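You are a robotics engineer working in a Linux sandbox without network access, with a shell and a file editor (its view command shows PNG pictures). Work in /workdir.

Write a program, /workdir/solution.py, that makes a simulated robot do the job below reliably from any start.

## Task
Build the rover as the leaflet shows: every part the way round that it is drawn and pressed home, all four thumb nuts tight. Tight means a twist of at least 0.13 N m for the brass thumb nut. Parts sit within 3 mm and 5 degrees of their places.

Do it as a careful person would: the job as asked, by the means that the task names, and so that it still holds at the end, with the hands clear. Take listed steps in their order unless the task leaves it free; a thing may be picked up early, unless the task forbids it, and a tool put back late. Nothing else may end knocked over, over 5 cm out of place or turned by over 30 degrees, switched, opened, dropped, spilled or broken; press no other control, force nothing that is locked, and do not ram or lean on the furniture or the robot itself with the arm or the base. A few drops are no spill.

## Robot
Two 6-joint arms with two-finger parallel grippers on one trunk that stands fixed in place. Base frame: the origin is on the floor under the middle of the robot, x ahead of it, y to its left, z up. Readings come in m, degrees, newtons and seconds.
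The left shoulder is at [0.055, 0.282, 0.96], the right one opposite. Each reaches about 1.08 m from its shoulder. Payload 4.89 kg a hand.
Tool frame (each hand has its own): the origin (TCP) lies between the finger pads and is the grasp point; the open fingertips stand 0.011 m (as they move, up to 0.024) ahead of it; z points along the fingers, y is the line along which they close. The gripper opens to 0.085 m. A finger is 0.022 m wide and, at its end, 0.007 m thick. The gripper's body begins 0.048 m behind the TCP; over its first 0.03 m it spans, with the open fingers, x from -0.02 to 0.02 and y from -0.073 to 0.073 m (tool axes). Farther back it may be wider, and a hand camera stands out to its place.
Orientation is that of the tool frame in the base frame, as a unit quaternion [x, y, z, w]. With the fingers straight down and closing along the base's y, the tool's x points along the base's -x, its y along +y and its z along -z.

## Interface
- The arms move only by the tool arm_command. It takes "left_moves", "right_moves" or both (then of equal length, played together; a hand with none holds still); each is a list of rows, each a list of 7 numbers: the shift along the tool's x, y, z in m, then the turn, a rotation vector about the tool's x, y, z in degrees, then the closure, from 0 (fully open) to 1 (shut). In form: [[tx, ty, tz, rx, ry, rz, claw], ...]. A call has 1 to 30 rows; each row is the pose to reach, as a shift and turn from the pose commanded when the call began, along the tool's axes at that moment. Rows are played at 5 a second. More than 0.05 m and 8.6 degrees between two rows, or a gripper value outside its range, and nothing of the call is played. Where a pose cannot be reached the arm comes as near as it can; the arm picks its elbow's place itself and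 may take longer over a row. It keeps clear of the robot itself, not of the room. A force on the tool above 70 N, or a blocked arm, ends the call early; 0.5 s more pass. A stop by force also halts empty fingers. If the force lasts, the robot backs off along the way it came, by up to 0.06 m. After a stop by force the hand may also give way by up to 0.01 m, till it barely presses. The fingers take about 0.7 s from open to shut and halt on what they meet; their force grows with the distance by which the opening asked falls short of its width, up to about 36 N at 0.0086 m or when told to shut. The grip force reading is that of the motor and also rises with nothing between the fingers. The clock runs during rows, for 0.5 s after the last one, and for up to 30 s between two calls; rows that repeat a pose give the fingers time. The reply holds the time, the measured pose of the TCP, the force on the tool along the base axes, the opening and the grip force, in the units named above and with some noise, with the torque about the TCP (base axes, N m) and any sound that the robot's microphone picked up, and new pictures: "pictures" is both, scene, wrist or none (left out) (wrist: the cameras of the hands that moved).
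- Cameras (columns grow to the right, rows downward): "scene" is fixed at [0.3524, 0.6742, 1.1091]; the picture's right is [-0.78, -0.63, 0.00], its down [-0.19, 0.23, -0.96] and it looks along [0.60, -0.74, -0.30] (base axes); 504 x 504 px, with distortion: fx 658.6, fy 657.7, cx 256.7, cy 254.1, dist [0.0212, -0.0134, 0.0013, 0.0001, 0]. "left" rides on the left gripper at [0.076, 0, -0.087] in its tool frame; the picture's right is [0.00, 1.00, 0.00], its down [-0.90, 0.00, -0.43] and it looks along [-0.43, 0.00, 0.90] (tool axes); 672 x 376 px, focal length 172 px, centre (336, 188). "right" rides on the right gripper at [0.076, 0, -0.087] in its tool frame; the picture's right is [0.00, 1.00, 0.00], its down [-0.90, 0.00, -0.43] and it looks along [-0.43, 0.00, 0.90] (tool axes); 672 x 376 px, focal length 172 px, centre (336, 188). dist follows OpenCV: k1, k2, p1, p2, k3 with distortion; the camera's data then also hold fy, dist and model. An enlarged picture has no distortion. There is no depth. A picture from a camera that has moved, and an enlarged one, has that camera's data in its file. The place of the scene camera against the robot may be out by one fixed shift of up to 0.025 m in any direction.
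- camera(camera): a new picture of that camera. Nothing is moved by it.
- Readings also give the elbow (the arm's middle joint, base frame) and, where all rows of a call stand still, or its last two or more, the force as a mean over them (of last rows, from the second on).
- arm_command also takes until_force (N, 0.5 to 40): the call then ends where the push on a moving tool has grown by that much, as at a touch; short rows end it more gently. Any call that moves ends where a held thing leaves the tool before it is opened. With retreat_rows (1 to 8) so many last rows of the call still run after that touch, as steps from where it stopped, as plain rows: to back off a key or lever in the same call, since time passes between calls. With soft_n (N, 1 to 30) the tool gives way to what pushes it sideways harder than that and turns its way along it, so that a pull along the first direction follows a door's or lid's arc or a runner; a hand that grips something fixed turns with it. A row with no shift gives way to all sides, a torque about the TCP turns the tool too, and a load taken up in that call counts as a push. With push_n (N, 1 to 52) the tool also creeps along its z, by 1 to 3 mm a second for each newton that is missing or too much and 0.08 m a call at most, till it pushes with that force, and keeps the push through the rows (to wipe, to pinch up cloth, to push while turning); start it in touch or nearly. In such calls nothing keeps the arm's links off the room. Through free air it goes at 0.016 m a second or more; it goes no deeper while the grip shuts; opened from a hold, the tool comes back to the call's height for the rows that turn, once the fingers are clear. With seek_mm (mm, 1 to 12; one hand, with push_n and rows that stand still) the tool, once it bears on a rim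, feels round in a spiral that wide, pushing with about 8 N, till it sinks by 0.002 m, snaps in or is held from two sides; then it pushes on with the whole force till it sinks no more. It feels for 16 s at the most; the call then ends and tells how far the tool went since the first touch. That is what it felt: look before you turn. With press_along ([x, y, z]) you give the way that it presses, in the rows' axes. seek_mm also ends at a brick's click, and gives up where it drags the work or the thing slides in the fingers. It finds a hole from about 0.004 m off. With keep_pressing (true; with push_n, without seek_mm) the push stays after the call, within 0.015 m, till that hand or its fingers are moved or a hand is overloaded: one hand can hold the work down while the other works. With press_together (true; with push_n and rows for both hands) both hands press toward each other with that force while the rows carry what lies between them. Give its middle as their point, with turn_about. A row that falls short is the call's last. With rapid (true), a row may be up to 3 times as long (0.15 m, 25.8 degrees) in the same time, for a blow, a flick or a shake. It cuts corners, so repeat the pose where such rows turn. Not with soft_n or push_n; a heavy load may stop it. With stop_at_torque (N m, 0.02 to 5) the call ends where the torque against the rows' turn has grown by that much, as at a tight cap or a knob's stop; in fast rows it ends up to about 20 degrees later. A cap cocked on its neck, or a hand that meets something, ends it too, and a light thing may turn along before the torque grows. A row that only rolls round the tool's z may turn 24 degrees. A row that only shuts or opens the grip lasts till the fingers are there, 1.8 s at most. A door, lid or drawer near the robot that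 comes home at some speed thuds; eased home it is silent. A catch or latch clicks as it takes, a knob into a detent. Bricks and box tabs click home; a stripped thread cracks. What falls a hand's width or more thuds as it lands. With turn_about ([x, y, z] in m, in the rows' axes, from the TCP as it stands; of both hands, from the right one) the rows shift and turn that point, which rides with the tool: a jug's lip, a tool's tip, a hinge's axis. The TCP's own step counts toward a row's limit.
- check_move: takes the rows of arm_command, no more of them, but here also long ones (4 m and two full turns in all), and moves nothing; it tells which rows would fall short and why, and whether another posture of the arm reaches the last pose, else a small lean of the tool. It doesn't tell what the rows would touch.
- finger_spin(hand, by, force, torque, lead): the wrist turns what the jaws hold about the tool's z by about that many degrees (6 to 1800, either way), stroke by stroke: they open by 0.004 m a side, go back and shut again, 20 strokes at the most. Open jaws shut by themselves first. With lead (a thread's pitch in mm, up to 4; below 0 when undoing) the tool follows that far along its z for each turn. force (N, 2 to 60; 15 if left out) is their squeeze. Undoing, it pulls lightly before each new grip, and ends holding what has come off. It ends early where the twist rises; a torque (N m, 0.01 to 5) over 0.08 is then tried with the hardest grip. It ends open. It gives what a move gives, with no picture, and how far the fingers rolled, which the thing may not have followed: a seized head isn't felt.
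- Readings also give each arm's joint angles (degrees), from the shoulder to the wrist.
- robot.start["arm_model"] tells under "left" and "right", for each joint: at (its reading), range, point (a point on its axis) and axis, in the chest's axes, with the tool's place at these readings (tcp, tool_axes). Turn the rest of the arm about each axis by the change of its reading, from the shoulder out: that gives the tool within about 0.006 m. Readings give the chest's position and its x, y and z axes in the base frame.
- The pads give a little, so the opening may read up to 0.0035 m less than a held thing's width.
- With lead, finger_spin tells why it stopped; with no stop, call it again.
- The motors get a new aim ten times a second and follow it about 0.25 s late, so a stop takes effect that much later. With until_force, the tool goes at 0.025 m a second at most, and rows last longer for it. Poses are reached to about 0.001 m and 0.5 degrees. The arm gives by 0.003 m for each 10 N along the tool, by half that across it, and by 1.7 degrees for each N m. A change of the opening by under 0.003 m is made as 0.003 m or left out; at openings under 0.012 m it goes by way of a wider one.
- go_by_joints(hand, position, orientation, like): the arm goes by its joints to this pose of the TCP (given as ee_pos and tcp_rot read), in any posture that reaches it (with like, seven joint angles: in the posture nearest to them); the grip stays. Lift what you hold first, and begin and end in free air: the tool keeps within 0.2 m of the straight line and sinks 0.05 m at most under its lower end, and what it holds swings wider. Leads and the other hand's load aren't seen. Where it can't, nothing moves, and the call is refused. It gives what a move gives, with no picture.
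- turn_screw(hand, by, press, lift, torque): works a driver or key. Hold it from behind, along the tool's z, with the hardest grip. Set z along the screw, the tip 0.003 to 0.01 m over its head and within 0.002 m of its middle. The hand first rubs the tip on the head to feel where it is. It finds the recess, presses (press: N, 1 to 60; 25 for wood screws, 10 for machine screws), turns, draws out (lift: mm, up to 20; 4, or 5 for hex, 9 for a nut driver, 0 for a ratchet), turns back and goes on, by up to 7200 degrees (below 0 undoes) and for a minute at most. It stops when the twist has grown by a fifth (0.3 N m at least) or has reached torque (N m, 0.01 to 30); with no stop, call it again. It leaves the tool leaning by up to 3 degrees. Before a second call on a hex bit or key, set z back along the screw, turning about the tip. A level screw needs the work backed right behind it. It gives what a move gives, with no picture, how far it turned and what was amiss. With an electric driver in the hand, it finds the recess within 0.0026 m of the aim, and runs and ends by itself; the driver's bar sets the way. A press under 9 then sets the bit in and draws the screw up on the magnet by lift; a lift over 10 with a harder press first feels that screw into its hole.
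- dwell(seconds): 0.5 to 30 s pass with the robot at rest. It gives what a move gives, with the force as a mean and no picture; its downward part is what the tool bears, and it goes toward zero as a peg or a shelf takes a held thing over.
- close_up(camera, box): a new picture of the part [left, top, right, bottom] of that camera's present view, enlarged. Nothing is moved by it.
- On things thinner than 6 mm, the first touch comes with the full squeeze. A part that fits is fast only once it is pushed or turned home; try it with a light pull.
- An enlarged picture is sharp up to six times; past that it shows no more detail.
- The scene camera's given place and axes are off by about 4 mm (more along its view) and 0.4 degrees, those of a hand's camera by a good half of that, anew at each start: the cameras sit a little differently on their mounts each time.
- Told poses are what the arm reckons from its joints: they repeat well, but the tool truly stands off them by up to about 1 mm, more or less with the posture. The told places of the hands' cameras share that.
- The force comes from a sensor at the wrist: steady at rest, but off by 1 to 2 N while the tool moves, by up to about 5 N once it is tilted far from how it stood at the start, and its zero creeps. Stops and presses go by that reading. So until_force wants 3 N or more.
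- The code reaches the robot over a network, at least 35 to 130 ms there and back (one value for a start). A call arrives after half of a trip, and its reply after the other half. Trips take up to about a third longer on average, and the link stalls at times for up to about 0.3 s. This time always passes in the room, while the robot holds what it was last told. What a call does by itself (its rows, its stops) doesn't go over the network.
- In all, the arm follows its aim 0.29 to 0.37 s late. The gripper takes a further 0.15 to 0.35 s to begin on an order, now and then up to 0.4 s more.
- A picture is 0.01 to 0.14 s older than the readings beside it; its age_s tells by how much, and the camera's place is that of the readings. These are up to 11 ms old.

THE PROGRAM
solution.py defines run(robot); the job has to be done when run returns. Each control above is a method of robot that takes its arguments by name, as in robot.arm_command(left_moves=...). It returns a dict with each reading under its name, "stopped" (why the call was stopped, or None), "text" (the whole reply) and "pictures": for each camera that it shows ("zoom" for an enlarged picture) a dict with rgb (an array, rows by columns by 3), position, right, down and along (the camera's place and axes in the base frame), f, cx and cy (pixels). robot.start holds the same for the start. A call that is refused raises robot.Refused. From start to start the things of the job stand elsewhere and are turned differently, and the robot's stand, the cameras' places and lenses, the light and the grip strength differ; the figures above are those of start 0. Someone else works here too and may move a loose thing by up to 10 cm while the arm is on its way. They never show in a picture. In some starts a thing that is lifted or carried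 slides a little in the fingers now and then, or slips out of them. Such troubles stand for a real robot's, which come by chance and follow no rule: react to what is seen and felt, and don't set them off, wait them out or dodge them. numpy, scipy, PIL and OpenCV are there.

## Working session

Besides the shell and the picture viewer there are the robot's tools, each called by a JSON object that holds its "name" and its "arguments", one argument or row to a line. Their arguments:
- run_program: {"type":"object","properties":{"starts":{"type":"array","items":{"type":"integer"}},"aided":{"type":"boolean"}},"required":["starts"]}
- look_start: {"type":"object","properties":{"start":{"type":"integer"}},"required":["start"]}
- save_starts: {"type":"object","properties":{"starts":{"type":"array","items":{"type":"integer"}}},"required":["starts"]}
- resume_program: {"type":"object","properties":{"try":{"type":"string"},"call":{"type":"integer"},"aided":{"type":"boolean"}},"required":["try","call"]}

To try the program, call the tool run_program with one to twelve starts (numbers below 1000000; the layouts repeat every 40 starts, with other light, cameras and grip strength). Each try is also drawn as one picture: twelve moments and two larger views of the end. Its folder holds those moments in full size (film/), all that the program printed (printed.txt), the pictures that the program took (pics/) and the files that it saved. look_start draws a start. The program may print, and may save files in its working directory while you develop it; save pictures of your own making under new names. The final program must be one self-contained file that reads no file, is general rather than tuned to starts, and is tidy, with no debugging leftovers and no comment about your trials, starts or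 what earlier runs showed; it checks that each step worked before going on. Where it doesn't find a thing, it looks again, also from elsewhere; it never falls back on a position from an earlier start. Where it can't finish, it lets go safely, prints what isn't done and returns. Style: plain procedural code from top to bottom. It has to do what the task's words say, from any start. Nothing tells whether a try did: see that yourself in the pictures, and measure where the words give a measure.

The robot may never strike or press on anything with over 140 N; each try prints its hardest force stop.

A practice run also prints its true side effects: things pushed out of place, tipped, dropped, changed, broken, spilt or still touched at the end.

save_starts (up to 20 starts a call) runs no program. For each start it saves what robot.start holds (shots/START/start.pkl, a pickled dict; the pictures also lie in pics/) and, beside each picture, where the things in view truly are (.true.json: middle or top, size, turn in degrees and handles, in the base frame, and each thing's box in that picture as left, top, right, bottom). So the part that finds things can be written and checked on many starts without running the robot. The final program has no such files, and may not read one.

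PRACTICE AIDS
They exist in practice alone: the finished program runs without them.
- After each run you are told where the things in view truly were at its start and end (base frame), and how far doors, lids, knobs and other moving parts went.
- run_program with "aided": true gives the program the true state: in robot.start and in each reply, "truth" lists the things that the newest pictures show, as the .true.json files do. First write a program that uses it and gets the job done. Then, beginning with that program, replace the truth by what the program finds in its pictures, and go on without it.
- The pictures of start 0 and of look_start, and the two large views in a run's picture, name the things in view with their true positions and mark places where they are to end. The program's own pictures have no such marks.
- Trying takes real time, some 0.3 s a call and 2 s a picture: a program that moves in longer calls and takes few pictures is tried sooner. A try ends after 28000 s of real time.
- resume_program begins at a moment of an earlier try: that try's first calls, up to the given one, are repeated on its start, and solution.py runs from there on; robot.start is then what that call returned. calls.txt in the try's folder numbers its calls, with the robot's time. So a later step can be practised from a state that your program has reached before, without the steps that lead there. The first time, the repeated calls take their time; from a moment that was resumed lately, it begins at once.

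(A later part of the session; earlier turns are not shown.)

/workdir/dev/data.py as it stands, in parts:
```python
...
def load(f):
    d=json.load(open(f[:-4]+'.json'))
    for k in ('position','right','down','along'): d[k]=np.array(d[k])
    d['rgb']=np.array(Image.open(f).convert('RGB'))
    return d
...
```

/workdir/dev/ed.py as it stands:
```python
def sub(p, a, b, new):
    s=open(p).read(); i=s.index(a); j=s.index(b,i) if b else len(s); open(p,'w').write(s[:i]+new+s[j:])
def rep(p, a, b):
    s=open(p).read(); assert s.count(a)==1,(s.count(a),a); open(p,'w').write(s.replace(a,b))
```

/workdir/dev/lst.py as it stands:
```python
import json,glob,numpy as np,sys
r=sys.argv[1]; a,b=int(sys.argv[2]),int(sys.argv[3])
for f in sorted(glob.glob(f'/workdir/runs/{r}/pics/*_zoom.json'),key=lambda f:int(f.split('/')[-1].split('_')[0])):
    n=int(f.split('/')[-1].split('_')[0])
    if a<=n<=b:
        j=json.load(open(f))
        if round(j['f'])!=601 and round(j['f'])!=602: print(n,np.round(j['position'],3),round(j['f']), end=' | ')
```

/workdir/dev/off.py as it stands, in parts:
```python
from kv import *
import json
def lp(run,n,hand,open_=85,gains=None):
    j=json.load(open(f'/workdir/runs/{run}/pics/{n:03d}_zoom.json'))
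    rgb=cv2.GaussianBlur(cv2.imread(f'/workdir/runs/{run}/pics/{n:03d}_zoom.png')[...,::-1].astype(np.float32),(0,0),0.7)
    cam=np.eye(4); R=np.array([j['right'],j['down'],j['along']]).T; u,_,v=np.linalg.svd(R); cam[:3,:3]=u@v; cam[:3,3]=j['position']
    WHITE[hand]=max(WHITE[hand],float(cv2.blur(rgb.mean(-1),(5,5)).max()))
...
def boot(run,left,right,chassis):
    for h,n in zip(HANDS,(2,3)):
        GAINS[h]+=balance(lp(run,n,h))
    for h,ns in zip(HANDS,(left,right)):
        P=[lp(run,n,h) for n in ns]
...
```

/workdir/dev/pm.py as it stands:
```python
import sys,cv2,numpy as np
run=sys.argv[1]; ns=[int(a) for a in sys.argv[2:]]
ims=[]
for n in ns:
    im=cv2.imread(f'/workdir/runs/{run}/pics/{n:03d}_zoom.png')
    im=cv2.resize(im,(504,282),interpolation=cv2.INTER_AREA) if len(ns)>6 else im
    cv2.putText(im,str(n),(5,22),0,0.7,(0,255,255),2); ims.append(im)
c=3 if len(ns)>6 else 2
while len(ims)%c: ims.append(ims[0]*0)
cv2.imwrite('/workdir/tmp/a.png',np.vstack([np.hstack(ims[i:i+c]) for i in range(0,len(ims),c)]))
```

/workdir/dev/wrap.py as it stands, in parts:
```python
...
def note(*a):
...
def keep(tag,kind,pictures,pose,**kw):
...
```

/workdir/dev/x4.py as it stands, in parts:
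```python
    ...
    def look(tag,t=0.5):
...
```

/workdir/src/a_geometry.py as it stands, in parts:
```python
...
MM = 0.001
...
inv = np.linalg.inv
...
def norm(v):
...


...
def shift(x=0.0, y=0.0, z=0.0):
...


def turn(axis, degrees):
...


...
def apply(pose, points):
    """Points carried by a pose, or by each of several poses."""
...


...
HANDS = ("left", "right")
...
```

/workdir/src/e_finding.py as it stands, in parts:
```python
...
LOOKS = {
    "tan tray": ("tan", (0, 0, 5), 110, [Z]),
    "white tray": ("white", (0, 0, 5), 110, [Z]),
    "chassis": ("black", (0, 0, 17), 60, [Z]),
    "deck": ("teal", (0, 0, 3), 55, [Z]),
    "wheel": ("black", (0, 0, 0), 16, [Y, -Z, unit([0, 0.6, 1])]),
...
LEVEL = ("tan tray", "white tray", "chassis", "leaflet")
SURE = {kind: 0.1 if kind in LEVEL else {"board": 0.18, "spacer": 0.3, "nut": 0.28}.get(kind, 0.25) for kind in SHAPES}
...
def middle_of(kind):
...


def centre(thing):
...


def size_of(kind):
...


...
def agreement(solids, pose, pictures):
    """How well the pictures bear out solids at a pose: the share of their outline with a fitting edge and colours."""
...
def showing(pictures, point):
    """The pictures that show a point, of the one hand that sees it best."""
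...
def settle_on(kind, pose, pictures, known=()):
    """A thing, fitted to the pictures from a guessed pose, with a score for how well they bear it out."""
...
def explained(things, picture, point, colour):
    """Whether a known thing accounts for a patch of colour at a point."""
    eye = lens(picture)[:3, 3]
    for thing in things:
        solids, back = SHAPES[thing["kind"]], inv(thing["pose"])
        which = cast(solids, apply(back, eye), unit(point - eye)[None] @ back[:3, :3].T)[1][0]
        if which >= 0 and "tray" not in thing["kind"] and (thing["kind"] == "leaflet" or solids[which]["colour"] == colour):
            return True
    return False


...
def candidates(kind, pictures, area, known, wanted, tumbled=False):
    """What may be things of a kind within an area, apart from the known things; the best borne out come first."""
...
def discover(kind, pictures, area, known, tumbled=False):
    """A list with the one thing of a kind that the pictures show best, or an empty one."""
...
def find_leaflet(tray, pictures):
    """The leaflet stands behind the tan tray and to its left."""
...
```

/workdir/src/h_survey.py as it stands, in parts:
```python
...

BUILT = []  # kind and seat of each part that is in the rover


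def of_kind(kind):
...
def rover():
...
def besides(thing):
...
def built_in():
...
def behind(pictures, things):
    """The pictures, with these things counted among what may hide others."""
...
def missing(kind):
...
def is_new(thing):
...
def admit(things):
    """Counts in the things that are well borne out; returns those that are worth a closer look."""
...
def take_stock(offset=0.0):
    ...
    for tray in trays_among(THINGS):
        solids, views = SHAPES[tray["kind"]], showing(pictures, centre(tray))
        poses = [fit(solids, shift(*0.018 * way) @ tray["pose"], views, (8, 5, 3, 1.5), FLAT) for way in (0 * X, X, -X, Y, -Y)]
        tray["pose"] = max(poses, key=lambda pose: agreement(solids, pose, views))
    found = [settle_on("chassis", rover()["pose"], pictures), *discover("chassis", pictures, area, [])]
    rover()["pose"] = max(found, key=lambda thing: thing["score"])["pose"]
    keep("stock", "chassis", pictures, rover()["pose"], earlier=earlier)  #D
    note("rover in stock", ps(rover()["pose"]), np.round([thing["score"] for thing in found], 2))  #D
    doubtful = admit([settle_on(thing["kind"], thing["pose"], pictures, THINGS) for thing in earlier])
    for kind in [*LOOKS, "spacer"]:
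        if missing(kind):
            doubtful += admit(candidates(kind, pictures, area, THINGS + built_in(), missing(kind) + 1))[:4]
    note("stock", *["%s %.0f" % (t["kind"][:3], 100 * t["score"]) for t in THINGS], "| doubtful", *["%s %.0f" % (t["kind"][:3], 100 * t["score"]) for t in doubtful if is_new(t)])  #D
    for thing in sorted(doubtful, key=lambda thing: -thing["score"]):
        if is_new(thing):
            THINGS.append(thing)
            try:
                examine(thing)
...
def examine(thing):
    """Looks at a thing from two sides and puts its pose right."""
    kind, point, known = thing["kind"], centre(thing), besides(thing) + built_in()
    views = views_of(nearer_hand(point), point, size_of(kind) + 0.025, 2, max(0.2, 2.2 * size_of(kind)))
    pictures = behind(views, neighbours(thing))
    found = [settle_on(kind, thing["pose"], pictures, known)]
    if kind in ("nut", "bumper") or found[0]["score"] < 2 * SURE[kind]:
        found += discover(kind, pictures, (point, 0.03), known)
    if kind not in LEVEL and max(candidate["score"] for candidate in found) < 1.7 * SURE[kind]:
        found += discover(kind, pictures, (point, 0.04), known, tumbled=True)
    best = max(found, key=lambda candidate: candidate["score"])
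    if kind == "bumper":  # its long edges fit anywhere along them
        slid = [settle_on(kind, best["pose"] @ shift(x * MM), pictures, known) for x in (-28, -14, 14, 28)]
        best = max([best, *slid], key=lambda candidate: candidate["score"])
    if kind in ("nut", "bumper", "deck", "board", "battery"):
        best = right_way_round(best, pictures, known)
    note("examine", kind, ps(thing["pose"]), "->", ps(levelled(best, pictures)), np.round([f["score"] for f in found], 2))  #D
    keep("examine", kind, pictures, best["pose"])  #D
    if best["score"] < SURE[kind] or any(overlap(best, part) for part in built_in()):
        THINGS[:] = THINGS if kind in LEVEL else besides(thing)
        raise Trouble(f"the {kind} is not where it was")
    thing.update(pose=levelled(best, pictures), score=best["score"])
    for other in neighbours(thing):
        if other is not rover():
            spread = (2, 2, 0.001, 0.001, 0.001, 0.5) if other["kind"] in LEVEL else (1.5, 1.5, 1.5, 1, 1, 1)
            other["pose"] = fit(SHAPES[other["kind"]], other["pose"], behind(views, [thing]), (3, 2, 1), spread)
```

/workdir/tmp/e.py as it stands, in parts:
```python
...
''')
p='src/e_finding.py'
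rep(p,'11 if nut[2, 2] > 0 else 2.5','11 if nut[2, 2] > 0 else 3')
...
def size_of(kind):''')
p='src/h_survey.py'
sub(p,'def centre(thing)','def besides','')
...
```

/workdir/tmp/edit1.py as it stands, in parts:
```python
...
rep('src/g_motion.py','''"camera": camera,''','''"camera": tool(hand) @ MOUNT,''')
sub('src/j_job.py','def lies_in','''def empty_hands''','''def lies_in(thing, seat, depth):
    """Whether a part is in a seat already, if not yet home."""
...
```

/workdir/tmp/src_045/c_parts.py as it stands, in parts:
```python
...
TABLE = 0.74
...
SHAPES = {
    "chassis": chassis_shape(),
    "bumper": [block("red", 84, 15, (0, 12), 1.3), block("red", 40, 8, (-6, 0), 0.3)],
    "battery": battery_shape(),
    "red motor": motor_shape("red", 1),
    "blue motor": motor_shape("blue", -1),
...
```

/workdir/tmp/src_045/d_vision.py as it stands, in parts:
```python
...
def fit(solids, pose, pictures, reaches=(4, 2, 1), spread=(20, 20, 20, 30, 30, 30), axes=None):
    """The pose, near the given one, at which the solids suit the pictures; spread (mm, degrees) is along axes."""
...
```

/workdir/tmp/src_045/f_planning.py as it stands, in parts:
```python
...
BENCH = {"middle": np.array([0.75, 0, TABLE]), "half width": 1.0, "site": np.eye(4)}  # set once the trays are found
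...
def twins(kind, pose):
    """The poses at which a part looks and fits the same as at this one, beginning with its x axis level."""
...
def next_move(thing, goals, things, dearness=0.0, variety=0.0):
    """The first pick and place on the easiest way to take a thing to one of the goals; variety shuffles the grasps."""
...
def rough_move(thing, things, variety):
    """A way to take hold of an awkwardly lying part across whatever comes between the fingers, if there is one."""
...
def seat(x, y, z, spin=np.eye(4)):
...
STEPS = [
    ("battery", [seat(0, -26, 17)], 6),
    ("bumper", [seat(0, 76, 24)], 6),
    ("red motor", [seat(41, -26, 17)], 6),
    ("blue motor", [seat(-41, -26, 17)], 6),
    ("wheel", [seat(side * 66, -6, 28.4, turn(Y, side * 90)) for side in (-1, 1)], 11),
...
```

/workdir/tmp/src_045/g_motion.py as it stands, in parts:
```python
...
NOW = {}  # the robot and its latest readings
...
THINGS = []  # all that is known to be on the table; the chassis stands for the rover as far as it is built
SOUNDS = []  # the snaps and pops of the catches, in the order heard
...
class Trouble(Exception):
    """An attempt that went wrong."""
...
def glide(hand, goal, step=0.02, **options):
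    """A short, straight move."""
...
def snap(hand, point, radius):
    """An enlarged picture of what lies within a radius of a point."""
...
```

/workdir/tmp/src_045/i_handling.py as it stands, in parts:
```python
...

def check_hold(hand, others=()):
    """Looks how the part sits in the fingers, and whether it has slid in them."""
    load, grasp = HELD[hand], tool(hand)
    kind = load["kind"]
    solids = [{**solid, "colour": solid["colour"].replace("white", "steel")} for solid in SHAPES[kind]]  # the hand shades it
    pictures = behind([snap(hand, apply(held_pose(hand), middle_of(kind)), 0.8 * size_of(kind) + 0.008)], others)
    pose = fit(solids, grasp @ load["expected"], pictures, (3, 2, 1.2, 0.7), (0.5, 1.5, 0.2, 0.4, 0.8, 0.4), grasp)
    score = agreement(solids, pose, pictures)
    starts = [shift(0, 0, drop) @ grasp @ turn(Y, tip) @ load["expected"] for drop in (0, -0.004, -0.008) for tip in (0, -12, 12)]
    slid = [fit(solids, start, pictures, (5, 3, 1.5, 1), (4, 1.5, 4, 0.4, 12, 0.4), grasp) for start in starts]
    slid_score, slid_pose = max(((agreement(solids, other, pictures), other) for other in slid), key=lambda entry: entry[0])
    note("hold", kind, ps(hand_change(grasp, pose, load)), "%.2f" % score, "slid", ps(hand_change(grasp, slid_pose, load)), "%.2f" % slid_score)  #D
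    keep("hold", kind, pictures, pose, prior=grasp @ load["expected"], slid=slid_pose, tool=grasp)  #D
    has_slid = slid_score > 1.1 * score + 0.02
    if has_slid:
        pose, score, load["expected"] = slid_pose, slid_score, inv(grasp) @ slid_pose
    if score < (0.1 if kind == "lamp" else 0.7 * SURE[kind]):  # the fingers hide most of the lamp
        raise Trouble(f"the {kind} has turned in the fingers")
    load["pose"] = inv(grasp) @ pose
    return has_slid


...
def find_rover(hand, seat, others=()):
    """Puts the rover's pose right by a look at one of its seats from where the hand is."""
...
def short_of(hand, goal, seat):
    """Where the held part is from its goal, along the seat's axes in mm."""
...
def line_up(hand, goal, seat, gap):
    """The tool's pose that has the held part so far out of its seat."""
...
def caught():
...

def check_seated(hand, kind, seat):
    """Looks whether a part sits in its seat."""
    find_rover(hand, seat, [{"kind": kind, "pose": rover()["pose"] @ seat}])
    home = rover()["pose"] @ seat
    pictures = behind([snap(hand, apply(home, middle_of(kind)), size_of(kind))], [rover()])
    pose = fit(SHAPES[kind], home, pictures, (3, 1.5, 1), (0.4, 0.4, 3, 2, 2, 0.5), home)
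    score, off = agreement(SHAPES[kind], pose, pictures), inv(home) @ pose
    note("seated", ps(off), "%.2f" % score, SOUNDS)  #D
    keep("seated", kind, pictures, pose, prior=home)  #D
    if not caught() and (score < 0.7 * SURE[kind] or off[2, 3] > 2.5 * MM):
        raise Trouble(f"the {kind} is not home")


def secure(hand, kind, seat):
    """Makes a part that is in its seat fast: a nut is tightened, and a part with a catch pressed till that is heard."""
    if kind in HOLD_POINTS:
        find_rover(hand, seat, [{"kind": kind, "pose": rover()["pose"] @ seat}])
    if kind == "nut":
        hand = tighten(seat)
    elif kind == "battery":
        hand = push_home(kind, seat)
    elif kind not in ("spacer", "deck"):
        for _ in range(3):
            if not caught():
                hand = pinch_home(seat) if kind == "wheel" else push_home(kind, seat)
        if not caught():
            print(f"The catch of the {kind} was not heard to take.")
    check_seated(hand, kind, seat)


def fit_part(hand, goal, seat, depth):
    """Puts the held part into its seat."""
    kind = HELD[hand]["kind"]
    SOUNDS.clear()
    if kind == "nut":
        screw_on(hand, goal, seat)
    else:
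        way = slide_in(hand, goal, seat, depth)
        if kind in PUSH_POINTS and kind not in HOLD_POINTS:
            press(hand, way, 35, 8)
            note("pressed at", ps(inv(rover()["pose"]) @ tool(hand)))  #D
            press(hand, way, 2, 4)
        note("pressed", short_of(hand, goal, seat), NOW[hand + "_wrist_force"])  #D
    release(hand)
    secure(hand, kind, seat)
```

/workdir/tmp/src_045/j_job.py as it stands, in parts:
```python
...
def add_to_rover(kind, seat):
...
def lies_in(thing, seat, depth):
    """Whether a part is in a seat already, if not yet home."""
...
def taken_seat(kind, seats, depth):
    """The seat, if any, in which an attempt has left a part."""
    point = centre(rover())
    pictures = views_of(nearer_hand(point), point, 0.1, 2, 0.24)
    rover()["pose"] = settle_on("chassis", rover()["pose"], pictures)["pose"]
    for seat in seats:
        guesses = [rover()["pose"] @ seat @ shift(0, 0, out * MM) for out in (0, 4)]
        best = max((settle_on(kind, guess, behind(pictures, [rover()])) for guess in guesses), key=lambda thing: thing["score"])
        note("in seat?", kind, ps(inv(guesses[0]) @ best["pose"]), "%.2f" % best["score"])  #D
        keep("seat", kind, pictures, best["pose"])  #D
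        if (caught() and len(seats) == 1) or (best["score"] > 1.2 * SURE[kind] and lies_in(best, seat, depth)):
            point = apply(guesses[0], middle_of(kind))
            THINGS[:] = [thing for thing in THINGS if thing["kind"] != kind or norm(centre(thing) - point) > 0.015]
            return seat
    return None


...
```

View /workdir/tmp/a.png

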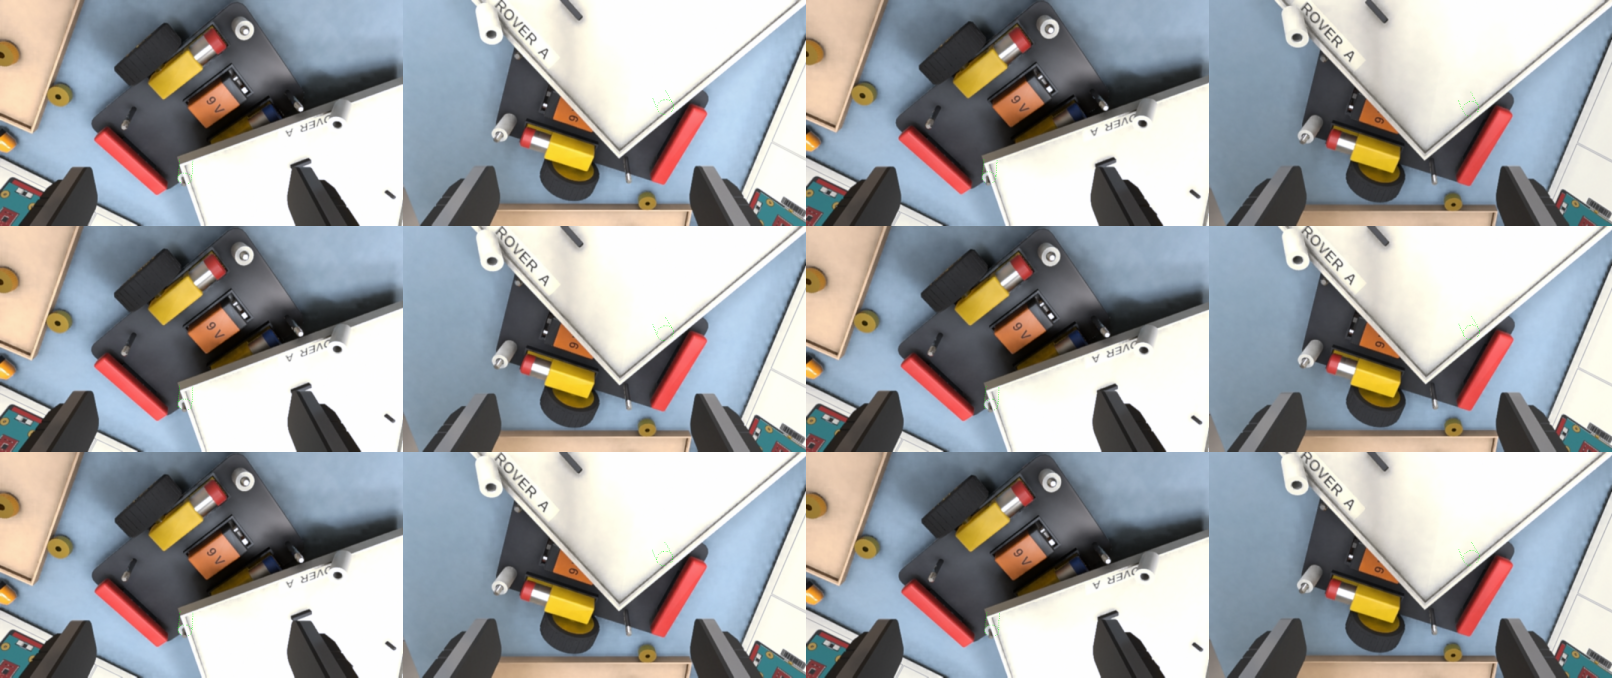

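```bash
cd /workdir && python - <<'EOF'
import sys; sys.path.insert(0,'dev')
from ed import rep,sub
P='src/i_handling.py'
rep(P,'''def check_hold(hand, others=()):''','''def in_shade(kind):
    """A part's solids as they look under the arm, where white may be any grey."""
    return [{**solid, "colour": solid["colour"].replace("white", "steel")} for solid in SHAPES[kind]]


def check_hold(hand, others=()):''')
rep(P,'''    kind = load["kind"]
    solids = [{**solid, "colour": solid["colour"].replace("white", "steel")} for solid in SHAPES[kind]]  # the hand shades it
''','''    kind, solids = load["kind"], in_shade(load["kind"])
''')
sub(P,'def check_seated(','def secure(','''def sits_home(kind, seat, pictures):
    """Whether the pictures show a part down in its seat."""
    solids, home, pictures = in_shade(kind), rover()["pose"] @ seat, behind(pictures, [rover()])
    pose = fit(solids, home, pictures, (3, 1.5, 1), (0.4, 0.4, 3, 2, 2, 0.5), home)
    note("seated", ps(inv(home) @ pose), "%.2f" % agreement(solids, pose, pictures), SOUNDS)  #D
    keep("seated", kind, pictures, pose, prior=home)  #D
    return agreement(solids, pose, pictures) > 0.75 * SURE[kind] and (inv(home) @ pose)[2, 3] < 2.5 * MM


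def check_seated(hand, kind, seat):
    """Sees that a part is home, by its catch or by a look."""
    find_rover(hand, seat, [{"kind": kind, "pose": rover()["pose"] @ seat}])
    picture = snap(hand, apply(rover()["pose"] @ seat, middle_of(kind)), size_of(kind))
    if not sits_home(kind, seat, [picture]) and not caught():
        raise Trouble(f"the {kind} is not home")


''')
rep(P,'''        note("pressed", short_of(hand, goal, seat), NOW[hand + "_wrist_force"])  #D
''','''        note("pressed", short_of(hand, goal, seat), NOW[hand + "_wrist_force"])  #D
        if short_of(hand, goal, seat)[2] > 24:
            glide(hand, line_up(hand, goal, seat, (depth + 5) * MM))
            raise Trouble(f"something is in the way of the {kind}")
''')
P='src/j_job.py'
rep(P,'''        if (caught() and len(seats) == 1) or (best["score"] > 1.2 * SURE[kind] and lies_in(best, seat, depth)):
''','''        seen = sits_home(kind, seat, pictures) if kind == "spacer" else best["score"] > 1.2 * SURE[kind] and lies_in(best, seat, depth)
        if seen or (caught() and len(seats) == 1):
''')
EOF
sed -n '/^def taken_seat/,/^def add_part/p' src/j_job.py
cat > dev/pre.py <<'EOF'
import json,glob,sys
r=sys.argv[1]
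fs=sorted(glob.glob(f'/workdir/runs/{r}/pics/*_zoom.json'),key=lambda f:int(f.split('/')[-1].split('_')[0]))
L=[(int(f.split('/')[-1].split('_')[0]),json.load(open(f))) for f in fs]
st=[abs(j['f']-601.5)<1.6 and j['position'][2]>1.04 for n,j in L]
for i in range(3,len(L)):
    if st[i] and st[i+1 if i+1<len(L) else i] and not st[i-1]:
        e=i
        while e<len(L) and st[e]: e+=1
        print([n for n,j in L[i-3:i]],'STOCK',[n for n,j in L[e:e+8]])
EOF
for s in 119 74 78 77 99 87; do echo $s; python dev/pre.py 045_start$s; done
```

```text
def taken_seat(kind, seats, depth):
    """The seat, if any, in which an attempt has left a part."""
    point = centre(rover())
    pictures = views_of(nearer_hand(point), point, 0.1, 2, 0.24)
    rover()["pose"] = settle_on("chassis", rover()["pose"], pictures)["pose"]
    for seat in seats:
        guesses = [rover()["pose"] @ seat @ shift(0, 0, out * MM) for out in (0, 4)]
        best = max((settle_on(kind, guess, behind(pictures, [rover()])) for guess in guesses), key=lambda thing: thing["score"])
        note("in seat?", kind, ps(inv(guesses[0]) @ best["pose"]), "%.2f" % best["score"])  #D
        keep("seat", kind, pictures, best["pose"])  #D
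        seen = sits_home(kind, seat, pictures) if kind == "spacer" else best["score"] > 1.2 * SURE[kind] and lies_in(best, seat, depth)
        if seen or (caught() and len(seats) == 1):
            point = apply(guesses[0], middle_of(kind))
            THINGS[:] = [thing for thing in THINGS if thing["kind"] != kind or norm(centre(thing) - point) > 0.015]
            return seat
    return None


def add_part(failures, kind, seats, depth):
119
[15, 17, 20] STOCK [52, 55, 58, 64, 70, 72, 75, 81]
[421, 423, 425] STOCK [456, 458, 460, 462, 464, 469, 470, 477]
[571, 573, 575] STOCK [605, 607, 609, 612, 614, 615, 616, 617]
[607, 609, 612] STOCK [642, 644, 646, 648, 650, 651, 652, 653]
[644, 646, 648] STOCK [679, 681, 684, 686, 689, 694, 695, 701]
74
[16, 18, 21] STOCK [52, 54, 57, 59, 62, 64, 67, 69]
[86, 88, 91] STOCK [129, 131, 133, 136, 138, 140, 143, 145]
[138, 140, 143] STOCK [174, 176, 178, 180, 184, 190, 196, 199]
[257, 262, 268] STOCK [307, 309, 311, 317, 318, 320, 321, 325]
[373, 375, 378] STOCK [413, 415, 417, 419, 421, 423, 425, 427]
[570, 572, 575] STOCK [610, 612, 614, 616, 618, 621, 623, 628]
[801, 803, 805] STOCK [841, 843, 845, 847, 849, 850, 851, 852]
[843, 845, 847] STOCK [877, 879, 881, 883, 885, 886, 887, 888]
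[879, 881, 883] STOCK [914, 916, 919, 921, 923, 924, 925, 926]
[916, 919, 921] STOCK [951, 953, 956, 958, 960, 967, 968, 969]
[956, 958, 960] STOCK [996, 998, 1001, 1003, 1005, 1010, 1011, 1017]
78
[16, 18, 21] STOCK [53, 55, 59, 66, 72, 75, 77, 84]
[418, 420, 422] STOCK [452, 454, 457, 459, 462, 464, 466, 472]
77
[16, 18, 21] STOCK [53, 55, 58, 60, 63, 69, 76, 78]
[163, 166, 168] STOCK [200, 202, 204, 206, 208, 214, 215, 217]
99
[14, 17, 19] STOCK [51, 53, 56, 58, 60, 63, 66, 68]
[71, 73, 77] STOCK [109, 111, 113, 116, 118, 120, 123, 129]
[312, 314, 316] STOCK [351, 353, 355, 357, 359, 362, 364, 366]
[739, 741, 742] STOCK [777, 779, 781, 783, 785, 790, 791, 793]
87
[14, 17, 19] STOCK [52, 55, 57, 60, 62, 65, 68, 77]
[62, 65, 68] STOCK [106, 108, 111, 113, 116, 122, 128, 130]
[236, 238, 240] STOCK [277, 279, 281, 283, 285, 291, 297, 300]
[297, 300, 302] STOCK [333, 335, 337, 339, 341, 343, 347, 349]
[364, 366, 368] STOCK [403, 405, 407, 410, 412, 417, 418, 420]
```

```bash
cd /workdir && python dev/pm.py 045_start119 421 423 425 571 573 575 609 612 646 648 686 689
```

```text
(no output)
```

View /workdir/tmp/a.png

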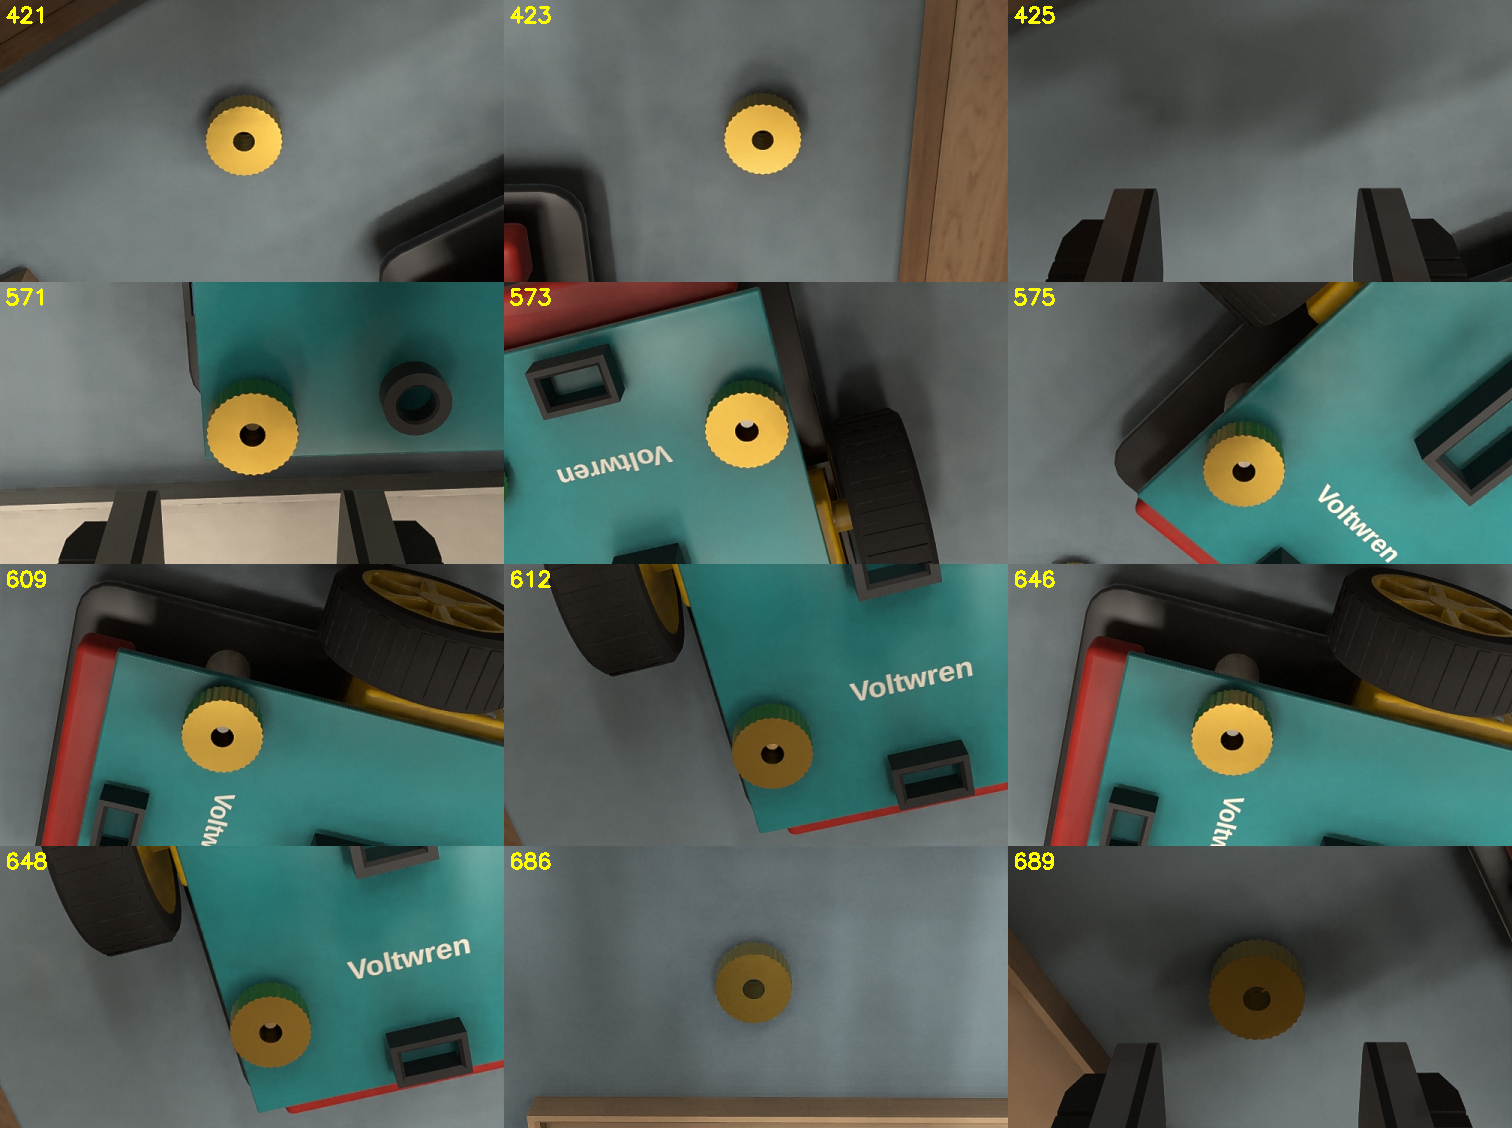

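```bash
cd /workdir/dev && python lst.py 045_start119 0 30; cat >> off.py <<'EOF'
def pano(run,ns,hand):
    def joined(a, b, axis):
        gain = np.sqrt(np.median((a.take(-1, axis) + 1) / (b.take(0, axis) + 1)))
        return np.concatenate([a / gain, b * gain], axis)
    tiles=[lp(run,n,hand) for n in ns]
    a, b, c, d = (tile["rgb"] for tile in tiles)
    return {**tiles[0], "rgb": joined(joined(a, b, 1), joined(c, d, 1), 0)}
def stock_pics(run,after):
    ns=[n for n in sorted(int(f.split('/')[-1].split('_')[0]) for f in glob.glob(f'/workdir/runs/{run}/pics/*_zoom.json')) if n>after][:24]
    return [pano(run,ns[4*i:4*i+4],HANDS[i%2]) for i in range(6)]
def build_upto(kinds):
    for k,ss,d in STEPS:
        if k in kinds:
            for s in ss: add_to_rover(k,s)
EOF
cat > t50.py <<'EOF'
from off import *
R='045_start119'
ns=sorted(int(f.split('/')[-1].split('_')[0]) for f in glob.glob(f'/workdir/runs/{R}/pics/*_zoom.json'))
boot(R,ns[2:5],ns[5:8],shift(.831,.089,TABLE)@turn(Z,111))
for h,n in zip(HANDS,(2,3)): pass
top=[lp(R,n,h) for h,n in zip(HANDS,(2,3))]
area=np.array([0.78,0,0.75]),np.array([0.3,0.5])
found=discover('tan tray',top,area,[]); found.append(find_leaflet(found[0]['pose'],top)); found+=discover('white tray',top,area,found)
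middle=(found[0]['pose']+found[2]['pose'])[:3,3]/2
build_upto(['battery','bumper','red motor','blue motor','wheel','spacer','deck'])
P=stock_pics(R,575)
THINGS[:]=found+[settle_on('chassis',shift(.786,.108,TABLE)@turn(Z,179),P)]
print(ps(rover()['pose']),rover()['score'])
seats=[s for k,ss,d in STEPS if k=='nut' for s in ss]
for s in seats:
    t=settle_on('nut',rover()['pose']@s,P); print(ps(rover()['pose']@s),ps(t['pose']),t['score'])
    if t['score']>0.25: add_to_rover('nut',s)
area = middle + 0.015 * Z, np.array([0.22, 0.48])
for after in (575,612,648):
    P=stock_pics(R,after)
    found = [settle_on("chassis", rover()["pose"], P), *discover("chassis", P, area, [])]
    print([(ps(t['pose']),t['score']) for t in found])
    for t in candidates('nut',P,area,THINGS+built_in(),2): print(after,ps(t['pose']),'%.2f'%t['score'],ps(shift(*centre(t))),len(showing(P,centre(t))))
EOF
python t50.py
```

```text
2 [0.604 0.2   1.184] 257 | 3 [ 0.603 -0.2    1.185] 257 | 6 [0.736 0.089 0.971] 412 | 8 [0.878 0.171 0.972] 414 | 11 [0.878 0.006 0.971] 411 | 15 [ 0.772 -0.025  0.954] 414 | 17 [0.729 0.134 0.963] 410 | 20 [0.887 0.066 0.985] 414 | left [ 0.  -0.4 -1.9] [ 0.03 -0.12  0.06] [830.8  88.5 740. ] [-68.69   0.    -0.  ] [np.float64(0.59), np.float64(0.63), np.float64(0.56)]
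right [-0.8  1.  -1.1] [0.19 0.02 0.27] [829.6  88.9 740. ] [-68.88   0.    -0.  ] [np.float64(0.5), np.float64(0.62), np.float64(0.59)]
[785.1 106.4 740. ] [179.9   0.   -0. ] 0.5161451769925094
[822.2 182.3 788. ] [179.9   0.   -0. ] [822.1 182.6 790.5] [-178.73    2.2    -0.49] 0.5990642838916754
[748.2 182.4 788. ] [179.9   0.   -0. ] [745.8 182.2 785.8] [-177.11  -10.15   -3.49] 0.005316621805944223
[822.   64.3 788. ] [179.9   0.   -0. ] [820.3  66.9 789. ] [-174.55   -0.75   -1.17] 0.5802167720578102
[748.   64.4 788. ] [179.9   0.   -0. ] [746.7  67.2 788.7] [176.79  -0.22  -0.58] 0.575424398215924
[('[785.1 106.4 740. ] [179.9   0.   -0. ]', np.float64(0.5228492043666052)), ('[785.1 106.4 740. ] [179.9   0.   -0. ]', np.float64(0.5224622319749913))]
575 [741.5  73.8 777.6] [13.96 18.45 10.53] 0.70 [742.9  72.4 782.8] [-0.  0.  0.] 1
575 [758.4 -29.  743.4] [-8.93  3.39  0.1 ] 0.65 [758.3 -29.3 748.8] [-0.  0.  0.] 2
575 [739.4  81.2 771.4] [ 171.73   18.01 -175.38] 0.35 [739.6  79.4 766.1] [-0.  0.  0.] 1
575 [ 966.8 -382.9  752.3] [153.46  27.41  -9.2 ] 0.22 [ 968.7 -381.1  757.2] [-0.  0.  0.] 1
575 [1017.3 -395.3  739.6] [109.81  18.8    4.64] 0.16 [1018.8 -394.3  744.8] [-0.  0.  0.] 1
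575 [ 976.4 -383.5  748.8] [ 177.74    1.39 -175.9 ] 0.16 [ 976.7 -383.6  743.3] [-0.  0.  0.] 1
575 [ 938.  -391.8  735.9] [ 6.21 29.92  0.84] 0.11 [ 938.3 -394.5  740.7] [-0.  0.  0.] 1
[('[785.2 106.3 740. ] [179.86   0.    -0.  ]', np.float64(0.5161230208063609)), ('[785.2 106.3 740. ] [179.86   0.    -0.  ]', np.float64(0.5158360901176471))]
612 [741.7  73.7 778.6] [106.45  10.15 -18.86] 0.69 [743.1  72.3 783.8] [-0.  0.  0.] 1
612 [757.  -29.7 743. ] [ 3.62 -0.57  6.  ] 0.68 [757.6 -29.6 748.5] [-0.  0.  0.] 2
612 [ 972.  -384.9  742.4] [138.21  29.79   3.21] 0.24 [ 973.6 -382.6  747.1] [-0.  0.  0.] 1
612 [ 934.2 -388.8  749.1] [-18.98  29.91  12.31] 0.22 [ 934.5 -391.8  753.7] [-0.  0.  0.] 1
612 [ 892.6 -309.9  747.2] [-71.29  27.83   2.96] 0.18 [ 890.2 -311.   752.1] [-0.  0.  0.] 1
612 [817.9 151.8 743.5] [142.39  24.21  11.37] 0.17 [818.4 154.2 748.4] [-0.  0.  0.] 2
[('[785.1 106.2 740. ] [179.85   0.    -0.  ]', np.float64(0.23775501457784806)), ('[785.1 106.2 740. ] [179.85   0.    -0.  ]', np.float64(0.2371634633960722))]
648 [757.8 -28.7 741.2] [68.97  0.58 -0.68] 0.65 [757.9 -28.8 746.7] [-0.  0.  0.] 2
648 [ 928.2 -409.2  751.3] [155.44  36.84  -0.27] 0.29 [ 929.6 -406.3  755.7] [-0.  0.  0.] 1
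648 [ 971.2 -384.8  745.6] [132.1   29.14  -4.87] 0.24 [ 973.5 -383.4  750.4] [-0.  0.  0.] 1
648 [809.8 172.2 746.7] [158.46  33.85  -3.65] 0.23 [811.3 175.  751.3] [-0.  0.  0.] 2
648 [1022.  -394.9  748.1] [96.18 30.66  3.33] 0.21 [1024.7 -394.3  752.8] [-0.  0.  0.] 1
```

```bash
cd /workdir && python - <<'EOF'
import sys; sys.path.insert(0,'dev')
from ed import rep,sub
rep('src/e_finding.py','''(thing["kind"] == "leaflet" or solids[which]["colour"] == colour):''','''(thing["kind"] == "leaflet" or solids[which]["colour"] in (colour, "")):''')
P='src/h_survey.py'
rep(P,'''BUILT = []  # kind and seat of each part that is in the rover
''','''BUILT = []  # kind and seat of each part that is in the rover
FALSE_LEADS = []  # kind and place of what a close look did not bear out
''')
rep(P,'''    for thing in things:
        if thing["score"] > 1.15 * SURE[thing["kind"]] and is_new(thing):
''','''    for thing in things:
        suspect = any(kind == thing["kind"] and norm(point - centre(thing)) < 0.02 for kind, point in FALSE_LEADS)
        if thing["score"] > 1.15 * SURE[thing["kind"]] and is_new(thing) and not suspect:
''')
rep(P,'''    doubtful = admit([settle_on(thing["kind"], thing["pose"], pictures, THINGS) for thing in earlier])
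''','''    pictures = behind(pictures, [rover()])
    doubtful = admit([settle_on(thing["kind"], thing["pose"], pictures, THINGS) for thing in earlier])
''')
rep(P,'''        THINGS[:] = THINGS if kind in LEVEL else besides(thing)
        raise Trouble''','''        THINGS[:] = THINGS if kind in LEVEL else besides(thing)
        FALSE_LEADS.append((kind, point))
        raise Trouble''')
EOF
python dev/pm.py 045_start74 805 845 847 881 883 919 921 958 960 143 262 268
```

```text
(no output)
```

View /workdir/tmp/a.png

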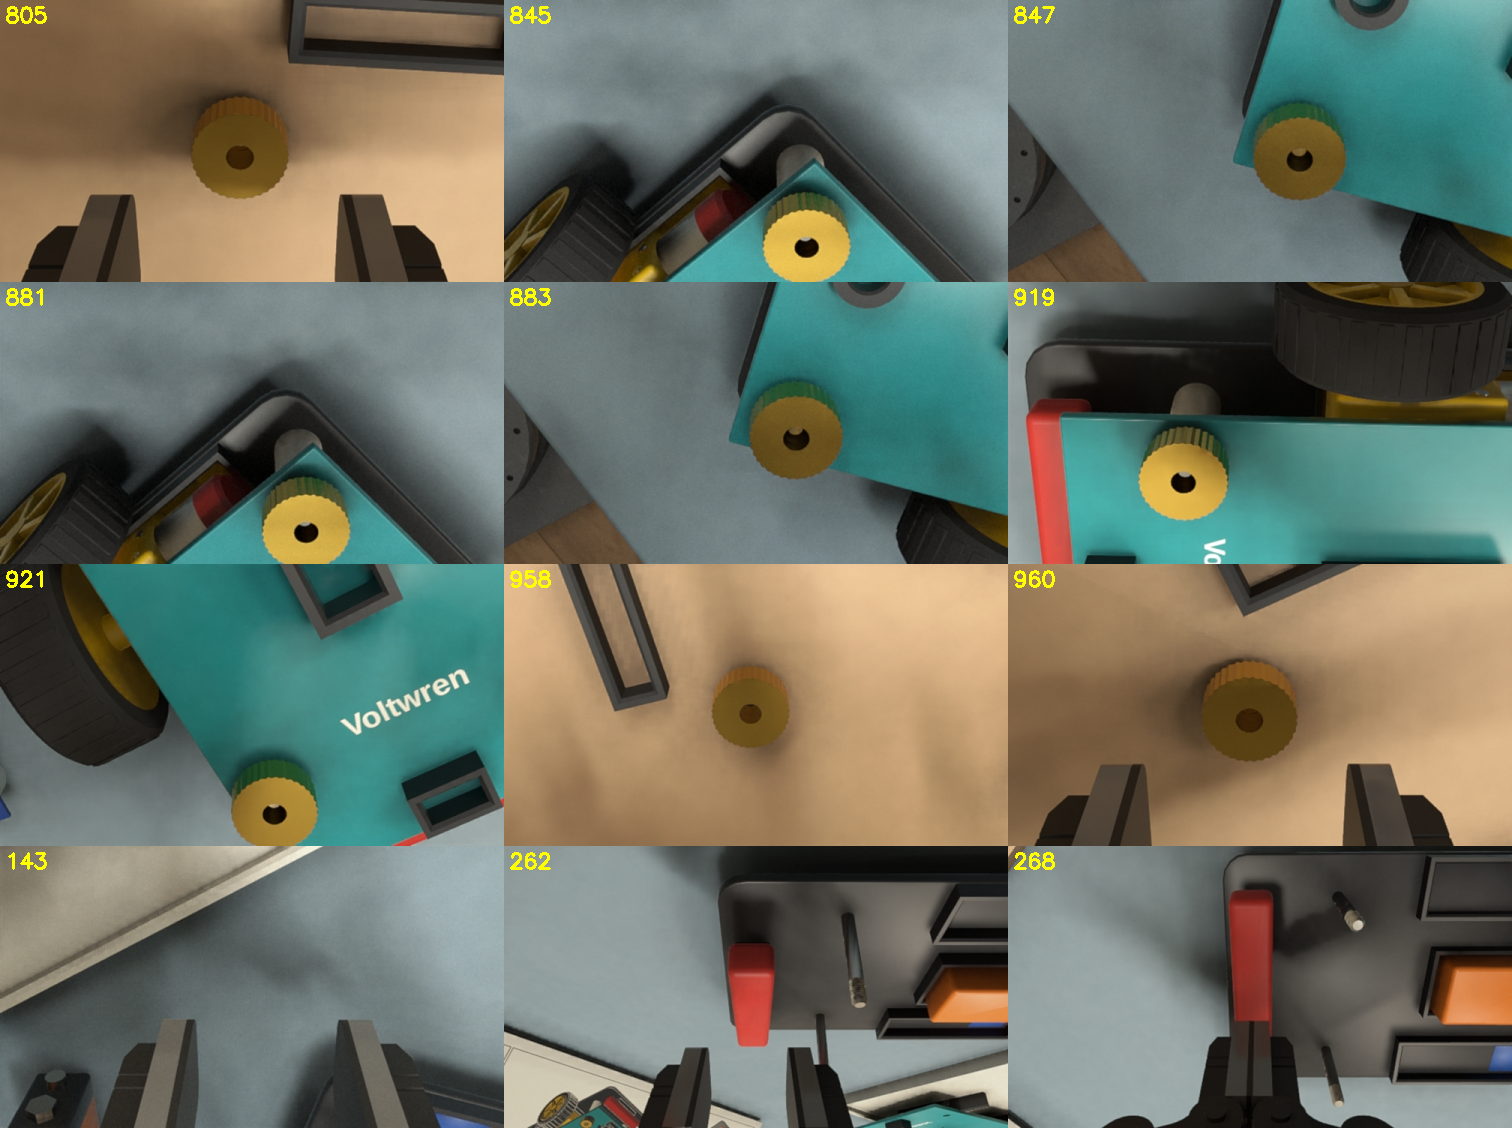

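```bash
cd /workdir/dev && python - <<'EOF'
s=open('t50.py').read()
s=s.replace("    for t in candidates('nut',P,","    t0=time.time(); P=behind(P,[rover()])\n    for t in candidates('nut',P,")+"    print(time.time()-t0)\n"
open('t50.py','w').write(s)
EOF
python t50.py | tail -22; cat > t51.py <<'EOF'
from off import *
R='045_start93'
ns=sorted(int(f.split('/')[-1].split('_')[0]) for f in glob.glob(f'/workdir/runs/{R}/pics/*_zoom.json'))
boot(R,ns[2:5],ns[5:8],shift(.797,.109,TABLE)@turn(Z,-21))
top=[lp(R,n,h) for h,n in zip(HANDS,(2,3))]
area=np.array([0.78,0,0.75]),np.array([0.3,0.5])
found=discover('tan tray',top,area,[]); found.append(find_leaflet(found[0]['pose'],top)); found+=discover('white tray',top,area,found)
middle=(found[0]['pose']+found[2]['pose'])[:3,3]/2
BENCH.update({'middle':middle,'half width':0.6})
build_upto(['battery'])
P=stock_pics(R,216)
THINGS[:]=found+[settle_on('chassis',shift(.779,.101,TABLE)@turn(Z,180),P)]
BENCH['site']=rover()['pose']
area = middle + 0.015 * Z, np.array([0.22, 0.48])
t0=time.time()
P=behind(P,[rover()])
for kind in [*LOOKS,'spacer']:
    if missing(kind): admit(candidates(kind,P,area,THINGS+built_in(),missing(kind)+1))
print(time.time()-t0)
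for t in THINGS: print(t['kind'],ps(t['pose']),'%.2f'%t['score'])
b=of_kind('bumper')[0]; b['pose']=shift(.7752,.0243,.776)@turn(X,180)
goals=twins('bumper',rover()['pose']@STEPS[1][1][0])
m=next_move(b,goals,THINGS); print(m and (m['hand'],m['cost'],m['goal'],ps(m['to']),ps(m['from']@m['grasp'])))
m=rough_move(b,THINGS,2); print(m and (m['hand'],m['cost'],m['width'],ps(m['from']@m['grasp'])))
pickle.dump((THINGS,BENCH),open('/workdir/tmp/w93.pkl','wb'))
EOF
python t51.py
```

```text
575 [758.4 -29.  743.4] [-8.93  3.39  0.1 ] 0.65 [758.3 -29.3 748.8] [-0.  0.  0.] 2
575 [ 966.8 -382.9  752.3] [153.46  27.41  -9.2 ] 0.22 [ 968.7 -381.1  757.2] [-0.  0.  0.] 1
575 [ 976.4 -381.8  740.2] [-21.4   13.43  -8.35] 0.17 [ 975.2 -382.6  745.5] [-0.  0.  0.] 1
575 [1017.3 -395.3  739.6] [109.81  18.8    4.64] 0.16 [1018.8 -394.3  744.8] [-0.  0.  0.] 1
575 [ 891.1 -310.   750.1] [-178.12    3.26 -176.87] 0.13 [ 891.4 -310.3  744.6] [-0.  0.  0.] 1
575 [ 938.  -391.8  735.9] [ 6.21 29.92  0.84] 0.11 [ 938.3 -394.5  740.7] [-0.  0.  0.] 1
1.4008841514587402
[('[785.2 106.3 740. ] [179.86   0.    -0.  ]', np.float64(0.5161230208063609)), ('[785.2 106.3 740. ] [179.86   0.    -0.  ]', np.float64(0.5158360901176471))]
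612 [757.  -29.7 743. ] [ 3.62 -0.57  6.  ] 0.68 [757.6 -29.6 748.5] [-0.  0.  0.] 2
612 [ 972.  -384.9  742.4] [138.21  29.79   3.21] 0.24 [ 973.6 -382.6  747.1] [-0.  0.  0.] 1
612 [ 934.2 -388.8  749.1] [-18.98  29.91  12.31] 0.22 [ 934.5 -391.8  753.7] [-0.  0.  0.] 1
612 [ 892.6 -309.9  747.2] [-71.29  27.83   2.96] 0.18 [ 890.2 -311.   752.1] [-0.  0.  0.] 1
612 [1014.9 -396.2  742.3] [110.64  37.4    3.85] 0.18 [1017.9 -394.7  746.7] [-0.  0.  0.] 1
612 [1063.7 -395.   755.1] [-177.28   11.72  177.36] 0.12 [1063.5 -396.1  749.7] [-0.  0.  0.] 1
1.7736759185791016
[('[785.1 106.2 740. ] [179.85   0.    -0.  ]', np.float64(0.23775501457784806)), ('[785.1 106.2 740. ] [179.85   0.    -0.  ]', np.float64(0.2371634633960722))]
648 [757.8 -28.7 741.2] [68.97  0.58 -0.68] 0.65 [757.9 -28.8 746.7] [-0.  0.  0.] 2
648 [ 928.2 -409.2  751.3] [155.44  36.84  -0.27] 0.29 [ 929.6 -406.3  755.7] [-0.  0.  0.] 1
648 [ 971.2 -384.8  745.6] [132.1   29.14  -4.87] 0.24 [ 973.5 -383.4  750.4] [-0.  0.  0.] 1
648 [ 888.  -314.7  741.7] [160.17  35.47 -10.03] 0.22 [ 890.  -312.1  746.2] [-0.  0.  0.] 2
648 [1022.  -394.9  748.1] [96.18 30.66  3.33] 0.21 [1024.7 -394.3  752.8] [-0.  0.  0.] 1
1.5731313228607178
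left [ 0.2 -0.1 -1.6] [-0.05 -0.03 -0.13] [797.6 109.3 740. ] [158.86   0.    -0.  ] [np.float64(0.55), np.float64(0.57), np.float64(0.53)]
right [0.6 0.3 0.3] [-0.15 -0.11 -0.03] [796.4 108.3 740. ] [159.27   0.    -0.  ] [np.float64(0.5), np.float64(0.54), np.float64(0.52)]
21.882574796676636
tan tray [ 833.8 -180.7  740. ] [-89.88  -0.    -0.  ] 0.42
leaflet [1041.2   67.3  740. ] [-4.24 -0.   -0.  ] 0.36
white tray [834.  360.9 740. ] [-92.47  -0.    -0.  ] 0.32
chassis [777.   99.2 740. ] [179.65  -0.    -0.  ] 0.47
deck [944.5 396.3 758. ] [105.15  -2.08  -8.75] 0.50
wheel [755.7 349.7 775.3] [ -58.29   87.77 -124.09] 0.54
wheel [ 756.2 -166.1  774.4] [-94.5   84.    94.78] 0.50
red motor [752.9 285.5 747.1] [87.43 -0.04 -0.6 ] 0.52
blue motor [713.7 -30.4 743. ] [-86.48  -0.28  -0.2 ] 0.54
board [ 766.6 -228.5  759. ] [113.88   0.18   5.48] 0.40
bumper [775.2  29.9 756.3] [-179.35   -0.7   179.77] 0.48
sensor [790.5 -91.1 755.9] [-46.7  -86.43  58.92] 0.49
lamp [ 872.9 -274.4  756.2] [ -86.79   83.2  -165.81] 0.43
nut [ 895.8 -177.9  748.4] [-9.61  1.04 -0.29] 0.52
nut [ 870.  -240.1  747.5] [-4.32  2.86 -3.24] 0.48
nut [ 960.5 -295.5  748.7] [17.94 27.51 -6.55] 0.46
nut [659.3 -92.5 742.6] [ 4.22  0.34 -0.58] 0.42
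spacer [825.5 421.4 761.8] [ 2.   -0.13  0.22] 0.48
spacer [958.  261.2 761.2] [ 7.84  0.04 -0.51] 0.47
spacer [922.4 287.7 760.8] [-2.67  0.02  0.08] 0.47
spacer [685.6 334.1 755.3] [ 7.19  0.22 -0.16] 0.44
('left', np.float64(20.530814140102937), None, '[923.9  23.1 782. ] [ 90.   0. -90.]', '[735.5  24.3 783.7] [  0.   0. 135.]')
('left', np.float64(2.3282081250326576), 15, '[775.2  24.3 792.9] [ -0.   0. 180.]')
```

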